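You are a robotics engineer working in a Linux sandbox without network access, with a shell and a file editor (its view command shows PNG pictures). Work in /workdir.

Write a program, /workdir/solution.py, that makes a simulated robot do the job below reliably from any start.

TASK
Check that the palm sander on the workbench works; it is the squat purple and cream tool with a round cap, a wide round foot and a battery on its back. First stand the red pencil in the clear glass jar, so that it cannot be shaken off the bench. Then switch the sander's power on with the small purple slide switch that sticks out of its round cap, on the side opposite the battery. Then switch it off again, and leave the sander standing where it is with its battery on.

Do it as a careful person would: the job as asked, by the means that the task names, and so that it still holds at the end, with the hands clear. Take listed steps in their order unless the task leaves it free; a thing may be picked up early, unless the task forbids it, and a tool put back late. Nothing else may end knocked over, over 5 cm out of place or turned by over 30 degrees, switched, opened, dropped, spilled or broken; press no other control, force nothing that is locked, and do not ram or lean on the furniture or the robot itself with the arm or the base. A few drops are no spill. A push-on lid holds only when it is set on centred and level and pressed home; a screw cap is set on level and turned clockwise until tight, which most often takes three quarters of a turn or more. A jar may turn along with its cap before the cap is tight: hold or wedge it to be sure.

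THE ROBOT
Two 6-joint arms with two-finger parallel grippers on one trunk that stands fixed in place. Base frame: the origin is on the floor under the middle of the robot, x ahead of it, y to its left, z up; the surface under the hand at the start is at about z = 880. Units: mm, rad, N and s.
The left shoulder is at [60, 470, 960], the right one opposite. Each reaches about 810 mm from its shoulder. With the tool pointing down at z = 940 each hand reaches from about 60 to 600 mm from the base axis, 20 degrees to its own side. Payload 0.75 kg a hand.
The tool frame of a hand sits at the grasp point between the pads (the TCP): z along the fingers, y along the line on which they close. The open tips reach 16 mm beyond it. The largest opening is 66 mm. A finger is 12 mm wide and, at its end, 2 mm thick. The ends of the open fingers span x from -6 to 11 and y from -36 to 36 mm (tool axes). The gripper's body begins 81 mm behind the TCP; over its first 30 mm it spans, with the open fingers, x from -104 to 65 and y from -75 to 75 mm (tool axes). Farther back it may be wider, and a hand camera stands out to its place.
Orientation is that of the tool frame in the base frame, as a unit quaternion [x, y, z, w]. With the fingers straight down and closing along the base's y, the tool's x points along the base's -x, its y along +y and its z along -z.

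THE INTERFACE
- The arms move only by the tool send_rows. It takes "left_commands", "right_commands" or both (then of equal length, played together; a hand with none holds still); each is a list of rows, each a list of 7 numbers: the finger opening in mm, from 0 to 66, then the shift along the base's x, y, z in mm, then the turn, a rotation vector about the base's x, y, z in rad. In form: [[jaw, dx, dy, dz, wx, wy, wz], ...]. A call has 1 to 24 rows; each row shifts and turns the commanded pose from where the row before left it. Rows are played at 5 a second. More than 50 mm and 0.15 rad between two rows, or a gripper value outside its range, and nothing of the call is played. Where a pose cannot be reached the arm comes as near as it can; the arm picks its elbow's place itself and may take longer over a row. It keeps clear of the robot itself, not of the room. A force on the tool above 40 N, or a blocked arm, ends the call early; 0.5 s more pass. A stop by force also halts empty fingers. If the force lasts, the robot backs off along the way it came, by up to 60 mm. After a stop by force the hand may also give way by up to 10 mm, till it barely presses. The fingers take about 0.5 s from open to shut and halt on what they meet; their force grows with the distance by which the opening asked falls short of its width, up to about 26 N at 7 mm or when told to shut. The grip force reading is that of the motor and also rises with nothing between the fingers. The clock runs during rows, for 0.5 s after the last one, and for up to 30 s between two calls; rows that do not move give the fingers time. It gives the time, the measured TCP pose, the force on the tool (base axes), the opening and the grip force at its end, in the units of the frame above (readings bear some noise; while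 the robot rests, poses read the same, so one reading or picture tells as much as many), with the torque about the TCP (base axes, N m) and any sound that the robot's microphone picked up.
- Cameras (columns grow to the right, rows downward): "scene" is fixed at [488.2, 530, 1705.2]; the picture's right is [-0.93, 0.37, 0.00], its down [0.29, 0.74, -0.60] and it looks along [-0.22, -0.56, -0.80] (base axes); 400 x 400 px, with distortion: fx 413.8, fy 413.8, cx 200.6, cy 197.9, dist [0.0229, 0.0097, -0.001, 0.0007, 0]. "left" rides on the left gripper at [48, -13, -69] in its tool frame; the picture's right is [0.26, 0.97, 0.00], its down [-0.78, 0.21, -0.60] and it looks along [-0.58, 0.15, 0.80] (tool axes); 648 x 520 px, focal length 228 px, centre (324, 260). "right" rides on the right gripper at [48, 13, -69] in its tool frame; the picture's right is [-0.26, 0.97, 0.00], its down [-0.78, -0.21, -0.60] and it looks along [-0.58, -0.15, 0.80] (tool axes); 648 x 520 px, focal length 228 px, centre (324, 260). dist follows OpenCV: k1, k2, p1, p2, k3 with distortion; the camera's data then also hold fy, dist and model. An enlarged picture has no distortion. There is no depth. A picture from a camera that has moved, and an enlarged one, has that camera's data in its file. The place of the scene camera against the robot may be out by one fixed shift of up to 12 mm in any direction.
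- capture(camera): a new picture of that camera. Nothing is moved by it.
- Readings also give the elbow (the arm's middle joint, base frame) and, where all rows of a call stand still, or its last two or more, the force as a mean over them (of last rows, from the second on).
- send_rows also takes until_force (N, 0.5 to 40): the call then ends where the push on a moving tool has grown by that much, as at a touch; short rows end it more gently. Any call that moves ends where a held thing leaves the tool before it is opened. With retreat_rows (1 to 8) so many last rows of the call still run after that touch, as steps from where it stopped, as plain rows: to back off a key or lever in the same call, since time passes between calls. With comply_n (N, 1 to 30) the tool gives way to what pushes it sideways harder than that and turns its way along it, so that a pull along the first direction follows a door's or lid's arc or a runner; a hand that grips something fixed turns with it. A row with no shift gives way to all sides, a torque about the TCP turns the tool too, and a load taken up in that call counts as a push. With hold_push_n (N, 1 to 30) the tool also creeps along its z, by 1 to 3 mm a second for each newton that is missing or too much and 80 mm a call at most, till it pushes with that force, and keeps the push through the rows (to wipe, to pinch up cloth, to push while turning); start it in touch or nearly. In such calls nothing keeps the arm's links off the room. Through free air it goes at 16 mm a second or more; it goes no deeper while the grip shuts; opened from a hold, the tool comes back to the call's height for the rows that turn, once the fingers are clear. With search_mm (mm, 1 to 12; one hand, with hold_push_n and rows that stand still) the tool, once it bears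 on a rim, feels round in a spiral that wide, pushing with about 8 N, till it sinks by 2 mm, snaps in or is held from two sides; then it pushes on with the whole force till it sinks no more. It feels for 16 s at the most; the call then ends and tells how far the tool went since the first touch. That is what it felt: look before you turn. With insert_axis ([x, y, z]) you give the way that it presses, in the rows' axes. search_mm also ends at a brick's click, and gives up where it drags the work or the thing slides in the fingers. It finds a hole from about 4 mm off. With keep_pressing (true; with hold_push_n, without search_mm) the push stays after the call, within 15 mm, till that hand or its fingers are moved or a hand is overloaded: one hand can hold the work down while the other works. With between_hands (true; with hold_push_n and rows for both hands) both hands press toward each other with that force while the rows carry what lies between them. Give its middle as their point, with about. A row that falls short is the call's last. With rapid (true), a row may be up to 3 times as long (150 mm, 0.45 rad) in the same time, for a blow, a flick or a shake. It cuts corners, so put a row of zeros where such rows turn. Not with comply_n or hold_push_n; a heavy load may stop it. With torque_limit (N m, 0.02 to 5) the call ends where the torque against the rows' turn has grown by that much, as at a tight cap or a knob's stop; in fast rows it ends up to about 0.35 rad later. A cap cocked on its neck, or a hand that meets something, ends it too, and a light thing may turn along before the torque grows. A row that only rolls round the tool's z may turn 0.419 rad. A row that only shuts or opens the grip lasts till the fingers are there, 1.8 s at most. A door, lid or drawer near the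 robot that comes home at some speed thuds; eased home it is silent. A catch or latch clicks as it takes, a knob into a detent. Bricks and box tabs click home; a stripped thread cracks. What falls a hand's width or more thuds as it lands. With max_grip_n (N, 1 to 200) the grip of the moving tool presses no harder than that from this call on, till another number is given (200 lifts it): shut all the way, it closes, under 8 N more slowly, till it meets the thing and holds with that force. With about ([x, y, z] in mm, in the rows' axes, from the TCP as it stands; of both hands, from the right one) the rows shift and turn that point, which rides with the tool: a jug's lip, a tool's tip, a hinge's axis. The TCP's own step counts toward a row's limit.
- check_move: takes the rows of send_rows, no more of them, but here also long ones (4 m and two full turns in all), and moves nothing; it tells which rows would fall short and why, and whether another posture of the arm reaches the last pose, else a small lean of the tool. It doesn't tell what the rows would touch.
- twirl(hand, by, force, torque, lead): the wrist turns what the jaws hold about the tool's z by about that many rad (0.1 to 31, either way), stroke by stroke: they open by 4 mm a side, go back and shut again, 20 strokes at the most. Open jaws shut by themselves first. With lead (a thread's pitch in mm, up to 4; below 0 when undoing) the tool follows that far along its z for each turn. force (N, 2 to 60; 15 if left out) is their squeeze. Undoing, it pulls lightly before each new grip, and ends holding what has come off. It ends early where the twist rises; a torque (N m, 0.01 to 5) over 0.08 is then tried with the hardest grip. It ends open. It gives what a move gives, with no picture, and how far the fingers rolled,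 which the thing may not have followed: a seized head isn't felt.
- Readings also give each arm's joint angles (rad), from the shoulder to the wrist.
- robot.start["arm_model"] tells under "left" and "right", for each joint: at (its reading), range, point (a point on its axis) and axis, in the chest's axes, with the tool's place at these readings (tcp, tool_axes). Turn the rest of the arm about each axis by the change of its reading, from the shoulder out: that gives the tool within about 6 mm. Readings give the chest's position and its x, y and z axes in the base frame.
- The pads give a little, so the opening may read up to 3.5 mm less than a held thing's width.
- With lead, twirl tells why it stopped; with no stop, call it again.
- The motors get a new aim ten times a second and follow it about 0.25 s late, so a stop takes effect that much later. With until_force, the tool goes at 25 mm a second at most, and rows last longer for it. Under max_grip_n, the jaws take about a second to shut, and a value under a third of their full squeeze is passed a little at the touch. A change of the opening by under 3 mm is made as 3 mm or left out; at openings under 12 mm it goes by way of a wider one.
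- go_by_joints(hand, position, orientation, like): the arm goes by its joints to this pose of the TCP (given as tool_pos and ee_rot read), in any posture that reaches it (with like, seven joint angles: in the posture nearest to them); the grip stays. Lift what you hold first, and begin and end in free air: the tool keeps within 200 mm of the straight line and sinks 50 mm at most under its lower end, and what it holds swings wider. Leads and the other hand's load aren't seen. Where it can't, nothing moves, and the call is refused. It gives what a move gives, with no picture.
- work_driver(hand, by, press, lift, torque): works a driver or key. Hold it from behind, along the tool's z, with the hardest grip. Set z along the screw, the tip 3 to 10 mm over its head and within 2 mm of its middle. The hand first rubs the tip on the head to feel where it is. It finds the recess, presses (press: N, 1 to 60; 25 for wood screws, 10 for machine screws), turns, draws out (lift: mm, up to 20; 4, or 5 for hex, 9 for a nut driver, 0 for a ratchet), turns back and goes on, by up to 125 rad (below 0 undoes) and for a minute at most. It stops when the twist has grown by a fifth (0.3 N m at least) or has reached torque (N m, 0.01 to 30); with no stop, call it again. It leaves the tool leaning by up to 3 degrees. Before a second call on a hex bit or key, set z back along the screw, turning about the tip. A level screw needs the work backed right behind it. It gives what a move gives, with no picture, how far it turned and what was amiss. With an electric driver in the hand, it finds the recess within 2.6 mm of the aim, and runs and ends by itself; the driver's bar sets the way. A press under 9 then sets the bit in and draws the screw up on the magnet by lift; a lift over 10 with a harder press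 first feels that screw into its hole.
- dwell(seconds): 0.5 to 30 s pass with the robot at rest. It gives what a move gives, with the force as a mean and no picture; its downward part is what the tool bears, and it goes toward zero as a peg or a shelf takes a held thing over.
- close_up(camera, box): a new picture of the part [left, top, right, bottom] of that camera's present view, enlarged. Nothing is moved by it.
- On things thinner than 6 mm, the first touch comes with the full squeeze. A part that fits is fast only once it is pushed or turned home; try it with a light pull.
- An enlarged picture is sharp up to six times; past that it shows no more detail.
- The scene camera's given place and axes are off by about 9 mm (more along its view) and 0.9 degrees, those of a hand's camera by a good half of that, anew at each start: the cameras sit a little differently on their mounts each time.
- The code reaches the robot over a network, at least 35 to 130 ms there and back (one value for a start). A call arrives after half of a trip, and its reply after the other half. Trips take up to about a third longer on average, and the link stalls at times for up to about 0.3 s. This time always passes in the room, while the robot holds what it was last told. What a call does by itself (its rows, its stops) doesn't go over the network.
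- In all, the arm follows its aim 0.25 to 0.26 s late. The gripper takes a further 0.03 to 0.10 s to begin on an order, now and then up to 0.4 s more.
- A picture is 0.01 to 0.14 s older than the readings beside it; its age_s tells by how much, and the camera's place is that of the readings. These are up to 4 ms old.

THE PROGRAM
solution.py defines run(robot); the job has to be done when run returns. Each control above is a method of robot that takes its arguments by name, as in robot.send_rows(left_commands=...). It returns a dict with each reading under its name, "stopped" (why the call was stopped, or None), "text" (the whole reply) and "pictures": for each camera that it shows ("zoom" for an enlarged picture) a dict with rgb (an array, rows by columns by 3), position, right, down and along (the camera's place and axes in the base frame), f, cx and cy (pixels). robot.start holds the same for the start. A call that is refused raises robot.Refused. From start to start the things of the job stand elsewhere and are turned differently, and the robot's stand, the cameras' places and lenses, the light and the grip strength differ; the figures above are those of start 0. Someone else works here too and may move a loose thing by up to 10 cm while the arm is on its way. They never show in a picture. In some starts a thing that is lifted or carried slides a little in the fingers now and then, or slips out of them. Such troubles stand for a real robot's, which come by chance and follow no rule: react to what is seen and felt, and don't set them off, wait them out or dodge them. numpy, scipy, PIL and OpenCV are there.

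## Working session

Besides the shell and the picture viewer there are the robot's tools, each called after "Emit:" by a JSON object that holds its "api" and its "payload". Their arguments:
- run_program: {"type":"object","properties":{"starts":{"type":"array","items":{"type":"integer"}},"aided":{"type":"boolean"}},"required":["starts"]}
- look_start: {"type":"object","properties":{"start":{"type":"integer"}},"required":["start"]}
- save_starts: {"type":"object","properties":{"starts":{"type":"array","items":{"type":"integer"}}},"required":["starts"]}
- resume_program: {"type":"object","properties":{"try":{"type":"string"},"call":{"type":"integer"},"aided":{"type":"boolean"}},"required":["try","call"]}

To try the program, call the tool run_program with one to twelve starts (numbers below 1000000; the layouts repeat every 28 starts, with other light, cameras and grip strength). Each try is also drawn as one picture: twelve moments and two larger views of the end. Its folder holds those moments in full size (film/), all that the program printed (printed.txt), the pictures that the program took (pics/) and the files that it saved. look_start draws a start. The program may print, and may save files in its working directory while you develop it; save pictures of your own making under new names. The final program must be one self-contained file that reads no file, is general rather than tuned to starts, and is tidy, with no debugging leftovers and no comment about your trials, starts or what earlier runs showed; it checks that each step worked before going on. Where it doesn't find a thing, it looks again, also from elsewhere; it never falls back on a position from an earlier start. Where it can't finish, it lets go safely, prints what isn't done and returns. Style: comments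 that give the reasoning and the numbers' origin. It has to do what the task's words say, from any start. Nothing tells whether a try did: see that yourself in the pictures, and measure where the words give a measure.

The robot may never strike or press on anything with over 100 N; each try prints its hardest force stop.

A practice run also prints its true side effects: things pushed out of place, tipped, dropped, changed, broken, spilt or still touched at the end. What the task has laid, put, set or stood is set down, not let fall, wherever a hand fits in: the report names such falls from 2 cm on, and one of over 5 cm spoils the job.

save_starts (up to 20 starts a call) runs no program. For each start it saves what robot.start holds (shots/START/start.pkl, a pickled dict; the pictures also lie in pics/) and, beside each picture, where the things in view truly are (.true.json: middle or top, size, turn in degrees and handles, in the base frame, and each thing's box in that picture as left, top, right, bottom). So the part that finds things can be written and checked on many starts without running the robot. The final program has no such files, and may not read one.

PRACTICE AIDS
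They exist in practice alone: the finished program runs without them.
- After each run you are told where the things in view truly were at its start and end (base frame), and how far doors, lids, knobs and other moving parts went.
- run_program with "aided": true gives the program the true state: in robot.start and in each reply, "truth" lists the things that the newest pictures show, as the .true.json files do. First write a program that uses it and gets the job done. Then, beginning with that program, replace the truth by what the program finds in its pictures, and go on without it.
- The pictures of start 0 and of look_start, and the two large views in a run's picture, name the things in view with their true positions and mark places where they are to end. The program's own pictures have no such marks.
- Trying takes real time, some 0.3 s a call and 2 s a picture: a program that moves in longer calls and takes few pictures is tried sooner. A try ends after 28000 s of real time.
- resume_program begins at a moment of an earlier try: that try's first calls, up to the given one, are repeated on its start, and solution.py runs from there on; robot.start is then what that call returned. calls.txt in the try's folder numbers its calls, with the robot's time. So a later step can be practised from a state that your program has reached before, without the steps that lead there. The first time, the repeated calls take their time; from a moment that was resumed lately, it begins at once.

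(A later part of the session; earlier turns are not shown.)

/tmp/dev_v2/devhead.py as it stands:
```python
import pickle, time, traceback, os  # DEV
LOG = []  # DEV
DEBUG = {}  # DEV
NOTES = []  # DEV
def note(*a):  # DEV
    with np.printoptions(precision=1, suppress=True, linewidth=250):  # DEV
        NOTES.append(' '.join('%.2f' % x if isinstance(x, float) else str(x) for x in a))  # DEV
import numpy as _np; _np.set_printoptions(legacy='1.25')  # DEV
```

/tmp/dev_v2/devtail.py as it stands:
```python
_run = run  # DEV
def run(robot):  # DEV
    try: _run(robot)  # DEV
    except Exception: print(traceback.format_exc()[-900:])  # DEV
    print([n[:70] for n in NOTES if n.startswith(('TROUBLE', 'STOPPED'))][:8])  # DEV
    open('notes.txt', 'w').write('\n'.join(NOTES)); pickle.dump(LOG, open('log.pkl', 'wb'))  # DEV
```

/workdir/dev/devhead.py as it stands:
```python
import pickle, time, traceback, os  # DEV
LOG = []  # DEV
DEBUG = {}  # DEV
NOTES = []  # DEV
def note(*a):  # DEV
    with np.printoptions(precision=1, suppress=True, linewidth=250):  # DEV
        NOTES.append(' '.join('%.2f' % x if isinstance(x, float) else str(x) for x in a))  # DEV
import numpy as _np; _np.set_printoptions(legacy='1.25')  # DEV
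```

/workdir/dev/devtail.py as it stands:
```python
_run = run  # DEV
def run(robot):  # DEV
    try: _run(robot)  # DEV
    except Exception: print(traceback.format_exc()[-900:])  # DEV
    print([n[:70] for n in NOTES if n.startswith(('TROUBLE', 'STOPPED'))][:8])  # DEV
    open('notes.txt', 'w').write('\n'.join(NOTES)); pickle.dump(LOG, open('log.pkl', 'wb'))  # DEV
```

Emit:
{"api": "run_program", "payload": {"starts": [122,124,125,126,127,128,129,130,132,133,134,137], "aided": true}}

```text
start 122: the program ran to its end; ended at 260 s after 192 calls; force stops 0; side effects: none; picture: runs/016_start122/film.png
truly, at the start (base frame, mm): pencil middle [345.0, 311.0, 884.0], turned 43.0 degrees; glass brush jar middle [349.0, 117.0, 934.0], turned 129.0 degrees; sander switch middle [446.0, -75.0, 1002.0], slid to 0.0 (shut 0.0, open 9.0); four amp hour battery middle [450.0, 45.0, 972.0], turned -90.0 degrees; palm sander middle [452.0, -30.0, 951.0], turned -90.0 degrees; medium sanding disc middle [450.0, -30.0, 881.0], turned -90.0 degrees; purple driver bit middle [605.0, -134.0, 909.0], turned to -0.0 degrees (shut 0.0, open 360.0); pine cleat middle [592.0, 210.0, 894.0], turned -90.0 degrees
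truly, at the end (base frame, mm): pencil middle [328.0, 121.0, 969.0], turned 168.0 degrees; glass brush jar middle [349.0, 117.0, 934.0], turned 129.0 degrees; sander switch middle [443.0, -76.0, 1002.0], slid to 0.0 (shut 0.0, open 9.0); sanding block middle [610.0, -457.0, 895.0], turned -6.0 degrees; first cleat screw middle [592.0, 288.0, 909.0], slid to 8.0 (shut 0.0, open 8.0)
truly, parts that move: sander switch slides from 0 (shut) to 9 (open) mm: 0 at the start, 0 to 9 on the way, 0 at the end; purple driver bit turns from 0 (shut) to 360 (open) degrees: -0 at the start, -0 to -0 on the way, -0 at the end; fourth cleat screw slides from 0 (shut) to 8 (open) mm: 8 at the start, 8 to 8 on the way, 8 at the end; left workbench drawer slides from 0 (shut) to 380 (open) mm: 0 at the start, 0 to 0 on the way, 0 at the end; middle workbench drawer slides from 0 (shut) to 380 (open) mm: 0 at the start, 0 to 0 on the way, 0 at the end; purple driver trigger slides from 0 (shut) to 8 (open) mm: -0 at the start, -0 to -0 on the way, -0 at the end; first cleat screw slides from 0 (shut) to 8 (open) mm: 8 at the start, 8 to 8 on the way, 8 at the end; third cleat screw slides from 0 (shut) to 8 (open) mm: 8 at the start, 8 to 8 on the way, 8 at the end
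['TROUBLE the pencil is no longer where it lay', 'STOPPED 62.40 [ 375.2  290.  1082.7] stopped in row 6 (left hand): the', 'TROUBLE the left hand was stopped on its way']

start 124: the program ran to its end; ended at 232 s after 158 calls; force stops 0; side effects: none; picture: runs/016_start124/film.png
truly, at the start (base frame, mm): pencil middle [321.0, 253.0, 884.0], turned -54.0 degrees; glass brush jar middle [395.0, 90.0, 934.0], turned -18.0 degrees; sander switch middle [395.0, -125.0, 1002.0], slid to 0.0 (shut 0.0, open 9.0); palm sander middle [402.0, -80.0, 951.0], turned -90.0 degrees; four amp hour battery middle [400.0, -5.0, 972.0], turned -90.0 degrees; medium sanding disc middle [400.0, -80.0, 881.0], turned -90.0 degrees; purple driver bit middle [555.0, -184.0, 909.0], turned to -0.0 degrees (shut 0.0, open 360.0); coarse sanding disc middle [580.0, 365.0, 881.0], turned -95.0 degrees; thick pine board middle [590.0, 590.0, 897.0], turned -87.0 degrees; purple driver trigger middle [611.0, -136.0, 911.0], slid to -0.0 (shut 0.0, open 8.0)
truly, at the end (base frame, mm): pencil middle [405.0, 73.0, 967.0], turned 119.0 degrees; glass brush jar middle [395.0, 90.0, 934.0], turned -18.0 degrees; sander switch middle [395.0, -125.0, 1002.0], slid to 0.0 (shut 0.0, open 9.0); sanding block middle [560.0, -507.0, 895.0], turned -6.0 degrees; first cleat screw middle [542.0, 238.0, 909.0], slid to 8.0 (shut 0.0, open 8.0); pencilled plywood panel middle [580.0, -350.0, 889.0], turned -92.0 degrees; coarse sanding disc middle [580.0, 365.0, 881.0], turned -95.0 degrees; palm sander middle [402.0, -80.0, 951.0], turned -90.0 degrees; second cleat screw middle [542.0, 186.0, 909.0], slid to 8.0 (shut 0.0, open 8.0)
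truly, parts that move: sander switch slides from 0 (shut) to 9 (open) mm: 0 at the start, 0 to 9 on the way, 0 at the end; purple driver bit turns from 0 (shut) to 360 (open) degrees: -0 at the start, -0 to -0 on the way, -0 at the end; purple driver trigger slides from 0 (shut) to 8 (open) mm: -0 at the start, -0 to -0 on the way, -0 at the end; second cleat screw slides from 0 (shut) to 8 (open) mm: 8 at the start, 8 to 8 on the way, 8 at the end; third cleat screw slides from 0 (shut) to 8 (open) mm: 8 at the start, 8 to 8 on the way, 8 at the end; fourth cleat screw slides from 0 (shut) to 8 (open) mm: 8 at the start, 8 to 8 on the way, 8 at the end; left workbench drawer slides from 0 (shut) to 380 (open) mm: 0 at the start, 0 to 0 on the way, 0 at the end; middle workbench drawer slides from 0 (shut) to 380 (open) mm: 0 at the start, 0 to 0 on the way, 0 at the end
['TROUBLE the pencil is no longer where it lay']

start 125: the program ran to its end; ended at 174 s after 144 calls; force stops 0; side effects: none; picture: runs/016_start125/film.png
truly, at the start (base frame, mm): pencil middle [314.0, 102.0, 884.0], turned -104.0 degrees; glass brush jar middle [431.0, 154.0, 934.0], turned 76.0 degrees; sander switch middle [446.0, -175.0, 1002.0], slid to 0.0 (shut 0.0, open 9.0); palm sander middle [452.0, -130.0, 951.0], turned -90.0 degrees; four amp hour battery middle [450.0, -55.0, 972.0], turned -90.0 degrees; medium sanding disc middle [450.0, -130.0, 881.0], turned -90.0 degrees; purple driver bit middle [605.0, -234.0, 909.0], turned to -0.0 degrees (shut 0.0, open 360.0); purple driver trigger middle [661.0, -186.0, 911.0], slid to -0.0 (shut 0.0, open 8.0); thick pine board middle [640.0, 540.0, 897.0], turned -87.0 degrees
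truly, at the end (base frame, mm): pencil middle [430.0, 154.0, 970.0], turned 46.0 degrees; glass brush jar middle [431.0, 154.0, 934.0], turned 76.0 degrees; sander switch middle [444.0, -176.0, 1002.0], slid to 0.0 (shut 0.0, open 9.0); palm sander middle [451.0, -131.0, 951.0], turned -91.0 degrees
truly, parts that move: sander switch slides from 0 (shut) to 9 (open) mm: 0 at the start, 0 to 9 on the way, 0 at the end; purple driver bit turns from 0 (shut) to 360 (open) degrees: -0 at the start, -0 to -0 on the way, -0 at the end; purple driver trigger slides from 0 (shut) to 8 (open) mm: -0 at the start, -0 to -0 on the way, -0 at the end; second cleat screw slides from 0 (shut) to 8 (open) mm: 8 at the start, 8 to 8 on the way, 8 at the end; third cleat screw slides from 0 (shut) to 8 (open) mm: 8 at the start, 8 to 8 on the way, 8 at the end; fourth cleat screw slides from 0 (shut) to 8 (open) mm: 8 at the start, 8 to 8 on the way, 8 at the end; left workbench drawer slides from 0 (shut) to 380 (open) mm: 0 at the start, 0 to 0 on the way, 0 at the end; middle workbench drawer slides from 0 (shut) to 380 (open) mm: 0 at the start, 0 to 0 on the way, 0 at the end
[]

start 126: the program ran to its end; ended at 197 s after 145 calls; force stops 0; side effects: none; picture: runs/016_start126/film.png
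truly, at the start (base frame, mm): pencil middle [278.0, 190.0, 884.0], turned 90.0 degrees; glass brush jar middle [382.0, 155.0, 934.0], turned 78.0 degrees; sander switch middle [396.0, -125.0, 1002.0], slid to 0.0 (shut 0.0, open 9.0); palm sander middle [402.0, -80.0, 951.0], turned -90.0 degrees; four amp hour battery middle [400.0, -5.0, 972.0], turned -90.0 degrees; medium sanding disc middle [400.0, -80.0, 881.0], turned -90.0 degrees; purple driver bit middle [555.0, -184.0, 909.0], turned to -0.0 degrees (shut 0.0, open 360.0); purple driver trigger middle [611.0, -136.0, 911.0], slid to -0.0 (shut 0.0, open 8.0); coarse sanding disc middle [580.0, 365.0, 881.0], turned -95.0 degrees; thick pine board middle [590.0, 590.0, 897.0], turned -87.0 degrees; impact driver middle [636.0, -126.0, 915.0], turned -90.0 degrees; pencilled plywood panel middle [580.0, -350.0, 889.0], turned -92.0 degrees; four amp hour battery middle [629.0, -12.0, 917.0], turned -90.0 degrees
truly, at the end (base frame, mm): pencil middle [383.0, 153.0, 970.0], turned -72.0 degrees; glass brush jar middle [382.0, 155.0, 934.0], turned 78.0 degrees; sander switch middle [395.0, -126.0, 1002.0], slid to 0.0 (shut 0.0, open 9.0); sanding block middle [560.0, -507.0, 895.0], turned -6.0 degrees; first cleat screw middle [542.0, 238.0, 909.0], slid to 8.0 (shut 0.0, open 8.0); pencilled plywood panel middle [580.0, -350.0, 889.0], turned -92.0 degrees; coarse sanding disc middle [580.0, 365.0, 881.0], turned -95.0 degrees; palm sander middle [402.0, -81.0, 951.0], turned -90.0 degrees; second cleat screw middle [542.0, 186.0, 909.0], slid to 8.0 (shut 0.0, open 8.0)
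truly, parts that move: sander switch slides from 0 (shut) to 9 (open) mm: 0 at the start, 0 to 9 on the way, 0 at the end; purple driver bit turns from 0 (shut) to 360 (open) degrees: -0 at the start, -0 to -0 on the way, -0 at the end; purple driver trigger slides from 0 (shut) to 8 (open) mm: -0 at the start, -0 to -0 on the way, -0 at the end; second cleat screw slides from 0 (shut) to 8 (open) mm: 8 at the start, 8 to 8 on the way, 8 at the end; third cleat screw slides from 0 (shut) to 8 (open) mm: 8 at the start, 8 to 8 on the way, 8 at the end; fourth cleat screw slides from 0 (shut) to 8 (open) mm: 8 at the start, 8 to 8 on the way, 8 at the end; left workbench drawer slides from 0 (shut) to 380 (open) mm: 0 at the start, 0 to 0 on the way, 0 at the end; middle workbench drawer slides from 0 (shut) to 380 (open) mm: 0 at the start, 0 to 0 on the way, 0 at the end
[]

start 127: the program ran to its end; ended at 203 s after 154 calls; force stops 0; side effects: none; picture: runs/016_start127/film.png
truly, at the start (base frame, mm): pencil middle [311.0, 182.0, 884.0], turned 95.0 degrees; glass brush jar middle [400.0, 141.0, 934.0], turned -98.0 degrees; sander switch middle [396.0, -125.0, 1002.0], slid to 0.0 (shut 0.0, open 9.0); four amp hour battery middle [400.0, -5.0, 972.0], turned -90.0 degrees; palm sander middle [402.0, -80.0, 951.0], turned -90.0 degrees; medium sanding disc middle [400.0, -80.0, 881.0], turned -90.0 degrees; purple driver bit middle [555.0, -184.0, 909.0], turned to -0.0 degrees (shut 0.0, open 360.0); coarse sanding disc middle [580.0, 365.0, 881.0], turned -95.0 degrees; thick pine board middle [590.0, 590.0, 897.0], turned -87.0 degrees; purple driver trigger middle [611.0, -136.0, 911.0], slid to -0.0 (shut 0.0, open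 8.0); fourth cleat screw middle [542.0, 82.0, 909.0], slid to 8.0 (shut 0.0, open 8.0)
truly, at the end (base frame, mm): pencil middle [410.0, 158.0, 968.0], turned 59.0 degrees; glass brush jar middle [400.0, 141.0, 934.0], turned -98.0 degrees; sander switch middle [396.0, -125.0, 1002.0], slid to 0.0 (shut 0.0, open 9.0); sanding block middle [560.0, -507.0, 895.0], turned -6.0 degrees; pencilled plywood panel middle [580.0, -350.0, 889.0], turned -92.0 degrees; coarse sanding disc middle [580.0, 365.0, 881.0], turned -95.0 degrees; palm sander middle [402.0, -80.0, 951.0], turned -90.0 degrees; second cleat screw middle [542.0, 186.0, 909.0], slid to 8.0 (shut 0.0, open 8.0)
truly, parts that move: sander switch slides from 0 (shut) to 9 (open) mm: 0 at the start, 0 to 9 on the way, 0 at the end; purple driver bit turns from 0 (shut) to 360 (open) degrees: -0 at the start, -0 to -0 on the way, -0 at the end; purple driver trigger slides from 0 (shut) to 8 (open) mm: -0 at the start, -0 to -0 on the way, -0 at the end; fourth cleat screw slides from 0 (shut) to 8 (open) mm: 8 at the start, 8 to 8 on the way, 8 at the end; second cleat screw slides from 0 (shut) to 8 (open) mm: 8 at the start, 8 to 8 on the way, 8 at the end; third cleat screw slides from 0 (shut) to 8 (open) mm: 8 at the start, 8 to 8 on the way, 8 at the end; first cleat screw slides from 0 (shut) to 8 (open) mm: 8 at the start, 8 to 8 on the way, 8 at the end; left workbench drawer slides from 0 (shut) to 380 (open) mm: 0 at the start, 0 to 0 on the way, 0 at the end
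['TROUBLE the pencil is no longer where it lay']

start 128: the program ran to its end; ended at 172 s after 135 calls; force stops 0; side effects: none; picture: runs/016_start128/film.png
truly, at the start (base frame, mm): pencil middle [361.0, 186.0, 884.0], turned 79.0 degrees; glass brush jar middle [457.0, 117.0, 934.0], turned 21.0 degrees; sander switch middle [496.0, -125.0, 1002.0], slid to 0.0 (shut 0.0, open 9.0); four amp hour battery middle [500.0, -5.0, 972.0], turned -90.0 degrees; palm sander middle [502.0, -80.0, 951.0], turned -90.0 degrees; medium sanding disc middle [500.0, -80.0, 881.0], turned -90.0 degrees
truly, at the end (base frame, mm): pencil middle [455.0, 118.0, 970.0], turned 120.0 degrees; glass brush jar middle [457.0, 117.0, 934.0], turned 21.0 degrees; sander switch middle [496.0, -125.0, 1002.0], slid to 0.0 (shut 0.0, open 9.0)
truly, parts that move: sander switch slides from 0 (shut) to 9 (open) mm: 0 at the start, 0 to 9 on the way, 0 at the end; second cleat screw slides from 0 (shut) to 8 (open) mm: 8 at the start, 8 to 8 on the way, 8 at the end; third cleat screw slides from 0 (shut) to 8 (open) mm: 8 at the start, 8 to 8 on the way, 8 at the end; left workbench drawer slides from 0 (shut) to 380 (open) mm: 0 at the start, 0 to 0 on the way, 0 at the end; fourth cleat screw slides from 0 (shut) to 8 (open) mm: 8 at the start, 8 to 8 on the way, 8 at the end; middle workbench drawer slides from 0 (shut) to 380 (open) mm: 0 at the start, 0 to 0 on the way, 0 at the end; purple driver trigger slides from 0 (shut) to 8 (open) mm: -0 at the start, -0 to -0 on the way, -0 at the end; purple driver bit turns from 0 (shut) to 360 (open) degrees: -0 at the start, -0 to -0 on the way, -0 at the end
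[]

start 129: the program ran to its end; ended at 211 s after 162 calls; force stops 0; side effects: none; picture: runs/016_start129/film.png
truly, at the start (base frame, mm): pencil middle [370.0, 232.0, 884.0], turned -123.0 degrees; glass brush jar middle [383.0, 101.0, 934.0], turned -83.0 degrees; sander switch middle [396.0, -125.0, 1002.0], slid to 0.0 (shut 0.0, open 9.0); four amp hour battery middle [400.0, -5.0, 972.0], turned -90.0 degrees; palm sander middle [402.0, -80.0, 951.0], turned -90.0 degrees; medium sanding disc middle [400.0, -80.0, 881.0], turned -90.0 degrees; third cleat screw middle [542.0, 134.0, 909.0], slid to 8.0 (shut 0.0, open 8.0); fourth cleat screw middle [542.0, 82.0, 909.0], slid to 8.0 (shut 0.0, open 8.0); second cleat screw middle [542.0, 186.0, 909.0], slid to 8.0 (shut 0.0, open 8.0); purple driver bit middle [555.0, -184.0, 909.0], turned to -0.0 degrees (shut 0.0, open 360.0); pine cleat middle [542.0, 160.0, 894.0], turned -90.0 degrees; first cleat screw middle [542.0, 238.0, 909.0], slid to 8.0 (shut 0.0, open 8.0); purple driver trigger middle [611.0, -136.0, 911.0], slid to -0.0 (shut 0.0, open 8.0)
truly, at the end (base frame, mm): pencil middle [389.0, 93.0, 960.0], turned 116.0 degrees; glass brush jar middle [383.0, 101.0, 934.0], turned -83.0 degrees; sander switch middle [396.0, -125.0, 1002.0], slid to 0.0 (shut 0.0, open 9.0); sanding block middle [560.0, -507.0, 895.0], turned -6.0 degrees; first cleat screw middle [542.0, 238.0, 909.0], slid to 8.0 (shut 0.0, open 8.0); pencilled plywood panel middle [580.0, -350.0, 889.0], turned -92.0 degrees; coarse sanding disc middle [580.0, 365.0, 881.0], turned -95.0 degrees; palm sander middle [403.0, -80.0, 951.0], turned -90.0 degrees; second cleat screw middle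 [542.0, 186.0, 909.0], slid to 8.0 (shut 0.0, open 8.0)
truly, parts that move: sander switch slides from 0 (shut) to 9 (open) mm: 0 at the start, 0 to 9 on the way, 0 at the end; third cleat screw slides from 0 (shut) to 8 (open) mm: 8 at the start, 8 to 8 on the way, 8 at the end; fourth cleat screw slides from 0 (shut) to 8 (open) mm: 8 at the start, 8 to 8 on the way, 8 at the end; second cleat screw slides from 0 (shut) to 8 (open) mm: 8 at the start, 8 to 8 on the way, 8 at the end; purple driver bit turns from 0 (shut) to 360 (open) degrees: -0 at the start, -0 to -0 on the way, -0 at the end; first cleat screw slides from 0 (shut) to 8 (open) mm: 8 at the start, 8 to 8 on the way, 8 at the end; purple driver trigger slides from 0 (shut) to 8 (open) mm: -0 at the start, -0 to -0 on the way, -0 at the end; left workbench drawer slides from 0 (shut) to 380 (open) mm: 0 at the start, 0 to 0 on the way, 0 at the end
[]

start 130: the program ran to its end; ended at 195 s after 160 calls; force stops 0; side effects: none; picture: runs/016_start130/film.png
truly, at the start (base frame, mm): pencil middle [315.0, 196.0, 884.0], turned -114.0 degrees; glass brush jar middle [421.0, 163.0, 934.0], turned 146.0 degrees; sander switch middle [446.0, -175.0, 1002.0], slid to 0.0 (shut 0.0, open 9.0); palm sander middle [452.0, -130.0, 951.0], turned -90.0 degrees; four amp hour battery middle [450.0, -55.0, 972.0], turned -90.0 degrees; medium sanding disc middle [450.0, -130.0, 881.0], turned -90.0 degrees; purple driver bit middle [605.0, -234.0, 909.0], turned to -0.0 degrees (shut 0.0, open 360.0); thick pine board middle [640.0, 540.0, 897.0], turned -87.0 degrees; purple driver trigger middle [661.0, -186.0, 911.0], slid to -0.0 (shut 0.0, open 8.0)
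truly, at the end (base frame, mm): pencil middle [411.0, 181.0, 968.0], turned -79.0 degrees; glass brush jar middle [421.0, 163.0, 934.0], turned 146.0 degrees; sander switch middle [445.0, -175.0, 1002.0], slid to 0.0 (shut 0.0, open 9.0); palm sander middle [452.0, -130.0, 951.0], turned -90.0 degrees
truly, parts that move: sander switch slides from 0 (shut) to 9 (open) mm: 0 at the start, 0 to 9 on the way, 0 at the end; purple driver bit turns from 0 (shut) to 360 (open) degrees: -0 at the start, -0 to -0 on the way, -0 at the end; purple driver trigger slides from 0 (shut) to 8 (open) mm: -0 at the start, -0 to -0 on the way, -0 at the end; second cleat screw slides from 0 (shut) to 8 (open) mm: 8 at the start, 8 to 8 on the way, 8 at the end; third cleat screw slides from 0 (shut) to 8 (open) mm: 8 at the start, 8 to 8 on the way, 8 at the end; fourth cleat screw slides from 0 (shut) to 8 (open) mm: 8 at the start, 8 to 8 on the way, 8 at the end; left workbench drawer slides from 0 (shut) to 380 (open) mm: 0 at the start, 0 to 0 on the way, 0 at the end; middle workbench drawer slides from 0 (shut) to 380 (open) mm: 0 at the start, 0 to 0 on the way, 0 at the end
[]

start 132: the program ran to its end; ended at 164 s after 130 calls; force stops 0; side effects: none; picture: runs/016_start132/film.png
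truly, at the start (base frame, mm): pencil middle [269.0, 217.0, 884.0], turned 62.0 degrees; glass brush jar middle [389.0, 267.0, 934.0], turned -89.0 degrees; sander switch middle [396.0, -75.0, 1002.0], slid to 0.0 (shut 0.0, open 9.0); four amp hour battery middle [400.0, 45.0, 972.0], turned -90.0 degrees; palm sander middle [402.0, -30.0, 951.0], turned -90.0 degrees; medium sanding disc middle [400.0, -30.0, 881.0], turned -90.0 degrees; sanding block middle [560.0, -457.0, 895.0], turned -6.0 degrees; steel parts dish middle [575.0, -585.0, 901.0], turned -90.0 degrees; pine cleat middle [542.0, 210.0, 894.0], turned -90.0 degrees; pencilled plywood panel middle [580.0, -300.0, 889.0], turned -92.0 degrees
truly, at the end (base frame, mm): pencil middle [391.0, 278.0, 961.0], turned -121.0 degrees; glass brush jar middle [389.0, 267.0, 934.0], turned -89.0 degrees; sander switch middle [398.0, -75.0, 1002.0], slid to 0.1 (shut 0.0, open 9.0); sanding block middle [560.0, -457.0, 895.0], turned -6.0 degrees; second cleat screw middle [542.0, 236.0, 909.0], slid to 8.0 (shut 0.0, open 8.0); coarse sanding disc middle [580.0, 415.0, 881.0], turned -95.0 degrees; pencilled plywood panel middle [580.0, -300.0, 889.0], turned -92.0 degrees; steel parts dish middle [575.0, -585.0, 901.0], turned -90.0 degrees; pine cleat middle [542.0, 210.0, 894.0], turned -90.0 degrees; third cleat screw middle [542.0, 184.0, 909.0], slid to 8.0 (shut 0.0, open 8.0)
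truly, parts that move: sander switch slides from 0 (shut) to 9 (open) mm: 0 at the start, 0 to 9 on the way, 0.1 at the end; third cleat screw slides from 0 (shut) to 8 (open) mm: 8 at the start, 8 to 8 on the way, 8 at the end; fourth cleat screw slides from 0 (shut) to 8 (open) mm: 8 at the start, 8 to 8 on the way, 8 at the end; second cleat screw slides from 0 (shut) to 8 (open) mm: 8 at the start, 8 to 8 on the way, 8 at the end; first cleat screw slides from 0 (shut) to 8 (open) mm: 8 at the start, 8 to 8 on the way, 8 at the end; left workbench drawer slides from 0 (shut) to 380 (open) mm: 0 at the start, 0 to 0 on the way, 0 at the end; middle workbench drawer slides from 0 (shut) to 380 (open) mm: 0 at the start, 0 to 0 on the way, 0 at the end; purple driver bit turns from 0 (shut) to 360 (open) degrees: -0 at the start, -0 to -0 on the way, -0 at the end
[]

start 133: the program ran to its end; ended at 471 s after 380 calls; force stops 0; side effects: none; picture: runs/016_start133/film.png
truly, at the start (base frame, mm): pencil middle [320.0, 228.0, 884.0], turned 59.0 degrees; glass brush jar middle [455.0, 350.0, 934.0], turned -137.0 degrees; sander switch middle [446.0, 25.0, 1002.0], slid to 0.0 (shut 0.0, open 9.0); four amp hour battery middle [450.0, 145.0, 972.0], turned -90.0 degrees; palm sander middle [452.0, 70.0, 951.0], turned -90.0 degrees; medium sanding disc middle [450.0, 70.0, 881.0], turned -90.0 degrees; fourth cleat screw middle [592.0, 232.0, 909.0], slid to 8.0 (shut 0.0, open 8.0); steel parts dish middle [625.0, -485.0, 901.0], turned -90.0 degrees; sanding block middle [610.0, -357.0, 895.0], turned -6.0 degrees; pine cleat middle [592.0, 310.0, 894.0], turned -90.0 degrees
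truly, at the end (base frame, mm): pencil middle [461.0, 369.0, 968.0], turned -114.0 degrees; glass brush jar middle [455.0, 350.0, 934.0], turned -137.0 degrees; sander switch middle [449.0, 25.0, 1002.0], slid to 0.1 (shut 0.0, open 9.0); four amp hour battery middle [450.0, 145.0, 972.0], turned -88.0 degrees; first cleat screw middle [592.0, 388.0, 909.0], slid to 8.0 (shut 0.0, open 8.0); second cleat screw middle [592.0, 336.0, 909.0], slid to 8.0 (shut 0.0, open 8.0); third cleat screw middle [592.0, 284.0, 909.0], slid to 8.0 (shut 0.0, open 8.0); pine cleat middle [592.0, 310.0, 894.0], turned -90.0 degrees; sanding block middle [610.0, -357.0, 895.0], turned -6.0 degrees
truly, parts that move: sander switch slides from 0 (shut) to 9 (open) mm: 0 at the start, 0 to 9 on the way, 0.1 at the end; fourth cleat screw slides from 0 (shut) to 8 (open) mm: 8 at the start, 8 to 8 on the way, 8 at the end; left workbench drawer slides from 0 (shut) to 380 (open) mm: 0 at the start, 0 to 0 on the way, 0 at the end; middle workbench drawer slides from 0 (shut) to 380 (open) mm: 0 at the start, 0 to 0 on the way, 0 at the end; purple driver bit turns from 0 (shut) to 360 (open) degrees: -0 at the start, -0 to -0 on the way, -0 at the end; purple driver trigger slides from 0 (shut) to 8 (open) mm: -0 at the start, -0 to -0 on the way, -0 at the end; purple driver direction switch slides from -4 (shut) to 4 (open) mm: -4 at the start, -4 to -4 on the way, -4 at the end; second cleat screw slides from 0 (shut) to 8 (open) mm: 8 at the start, 8 to 8 on the way, 8 at the end
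['TROUBLE the pencil is not seen at the jar', 'TROUBLE the pencil is not seen at the jar', 'TROUBLE the pencil is not seen at the jar', 'TROUBLE the pencil is not seen at the jar']

start 134: the program ran to its end; ended at 206 s after 171 calls; force stops 0; side effects: none; picture: runs/016_start134/film.png
truly, at the start (base frame, mm): pencil middle [359.0, 186.0, 884.0], turned -126.0 degrees; glass brush jar middle [499.0, 91.0, 934.0], turned 96.0 degrees; sander switch middle [446.0, -125.0, 1002.0], slid to 0.0 (shut 0.0, open 9.0); four amp hour battery middle [450.0, -5.0, 972.0], turned -90.0 degrees; palm sander middle [452.0, -80.0, 951.0], turned -90.0 degrees; medium sanding disc middle [450.0, -80.0, 881.0], turned -90.0 degrees; third cleat screw middle [592.0, 134.0, 909.0], slid to 8.0 (shut 0.0, open 8.0); fourth cleat screw middle [592.0, 82.0, 909.0], slid to 8.0 (shut 0.0, open 8.0); pine cleat middle [592.0, 160.0, 894.0], turned -90.0 degrees; purple driver bit middle [605.0, -184.0, 909.0], turned to -0.0 degrees (shut 0.0, open 360.0)
truly, at the end (base frame, mm): pencil middle [489.0, 86.0, 961.0], turned -145.0 degrees; glass brush jar middle [499.0, 91.0, 934.0], turned 96.0 degrees; sander switch middle [446.0, -126.0, 1002.0], slid to 0.1 (shut 0.0, open 9.0); sanding block middle [610.0, -507.0, 895.0], turned -6.0 degrees
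truly, parts that move: sander switch slides from 0 (shut) to 9 (open) mm: 0 at the start, 0 to 9 on the way, 0.1 at the end; third cleat screw slides from 0 (shut) to 8 (open) mm: 8 at the start, 8 to 8 on the way, 8 at the end; fourth cleat screw slides from 0 (shut) to 8 (open) mm: 8 at the start, 8 to 8 on the way, 8 at the end; purple driver bit turns from 0 (shut) to 360 (open) degrees: -0 at the start, -0 to -0 on the way, -0 at the end; left workbench drawer slides from 0 (shut) to 380 (open) mm: 0 at the start, 0 to 0 on the way, 0 at the end; middle workbench drawer slides from 0 (shut) to 380 (open) mm: 0 at the start, 0 to 0 on the way, 0 at the end; purple driver trigger slides from 0 (shut) to 8 (open) mm: -0 at the start, -0 to -0 on the way, -0 at the end; purple driver direction switch slides from -4 (shut) to 4 (open) mm: -4 at the start, -4 to -4 on the way, -4 at the end
[]

start 137: the program ran to its end; ended at 170 s after 128 calls; force stops 0; side effects: none; picture: runs/016_start137/film.png
truly, at the start (base frame, mm): pencil middle [332.0, 132.0, 884.0], turned 76.0 degrees; glass brush jar middle [424.0, 173.0, 934.0], turned 117.0 degrees; sander switch middle [395.0, -125.0, 1002.0], slid to 0.0 (shut 0.0, open 9.0); four amp hour battery middle [400.0, -5.0, 972.0], turned -90.0 degrees; palm sander middle [402.0, -80.0, 951.0], turned -90.0 degrees; medium sanding disc middle [400.0, -80.0, 881.0], turned -90.0 degrees; purple driver bit middle [555.0, -184.0, 909.0], turned to -0.0 degrees (shut 0.0, open 360.0); coarse sanding disc middle [580.0, 365.0, 881.0], turned -95.0 degrees; thick pine board middle [590.0, 590.0, 897.0], turned -87.0 degrees; first cleat screw middle [542.0, 238.0, 909.0], slid to 8.0 (shut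 0.0, open 8.0); purple driver trigger middle [611.0, -136.0, 911.0], slid to -0.0 (shut 0.0, open 8.0)
truly, at the end (base frame, mm): pencil middle [436.0, 189.0, 968.0], turned -141.0 degrees; glass brush jar middle [424.0, 173.0, 934.0], turned 117.0 degrees; sander switch middle [395.0, -125.0, 1002.0], slid to 0.1 (shut 0.0, open 9.0); sanding block middle [560.0, -507.0, 895.0], turned -6.0 degrees; first cleat screw middle [542.0, 238.0, 909.0], slid to 8.0 (shut 0.0, open 8.0); pencilled plywood panel middle [580.0, -350.0, 889.0], turned -92.0 degrees; coarse sanding disc middle [580.0, 365.0, 881.0], turned -95.0 degrees; palm sander middle [402.0, -80.0, 951.0], turned -90.0 degrees; second cleat screw middle [542.0, 186.0, 909.0], slid to 8.0 (shut 0.0, open 8.0)
truly, parts that move: sander switch slides from 0 (shut) to 9 (open) mm: 0 at the start, 0 to 9 on the way, 0.1 at the end; purple driver bit turns from 0 (shut) to 360 (open) degrees: -0 at the start, -0 to -0 on the way, -0 at the end; first cleat screw slides from 0 (shut) to 8 (open) mm: 8 at the start, 8 to 8 on the way, 8 at the end; purple driver trigger slides from 0 (shut) to 8 (open) mm: -0 at the start, -0 to -0 on the way, -0 at the end; third cleat screw slides from 0 (shut) to 8 (open) mm: 8 at the start, 8 to 8 on the way, 8 at the end; second cleat screw slides from 0 (shut) to 8 (open) mm: 8 at the start, 8 to 8 on the way, 8 at the end; fourth cleat screw slides from 0 (shut) to 8 (open) mm: 8 at the start, 8 to 8 on the way, 8 at the end; left workbench drawer slides from 0 (shut) to 380 (open) mm: 0 at the start, 0 to 0 on the way, 0 at the end
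[]
```

```bash
cd /workdir; ls; ls dev; wc -l dev/m*.py dev/devhead.py dev/devtail.py solution.py; ls -d */ | head; ls runs 2>/dev/null | tail -20
```

```text
dev
pics
runs
shots
solution.py
start0
summ.py
a1.py
a2.py
a3.py
a4.py
base.py
build.py
c0.txt
c1.txt
devhead.py
devtail.py
e1.py
e2.py
e3.py
e4.py
e5.py
e6.py
e_common.py
fit_batt.py
fit_finger.py
fit_sander.py
inhand.py
kin.py
lampshow.py
lay.py
m1_geom.py
m2_arm.py
m3_see.py
m4_plan.py
m5_job.py
mk.sh
mk4.py
mock.py
mont.py
old
sander_fit.pkl
show.py
showlog.py
t_11.py
t_col.py
t_col2.py
t_h.py
t_h2.py
t_ik.py
t_jar0.py
t_lamp.py
t_pick.py
t_pick2.py
t_plan.py
t_plan2.py
t_see.py
t_streak.py
t_streak2.py
t_streak3.py
v1
vis0.py
x1.py
   160 dev/m1_geom.py
   243 dev/m2_arm.py
   331 dev/m3_see.py
   334 dev/m4_plan.py
   488 dev/m5_job.py
     5 dev/mk4.py
   150 dev/mock.py
    13 dev/mont.py
     8 dev/devhead.py
     6 dev/devtail.py
  1570 solution.py
  3308 total
dev/
pics/
runs/
shots/
start0/
015_start112
015_start113
015_start117
015_start119
015_start121
015_start123
015_start131
015_start135
016_start122
016_start124
016_start125
016_start126
016_start127
016_start128
016_start129
016_start130
016_start132
016_start133
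016_start134
016_start137
```

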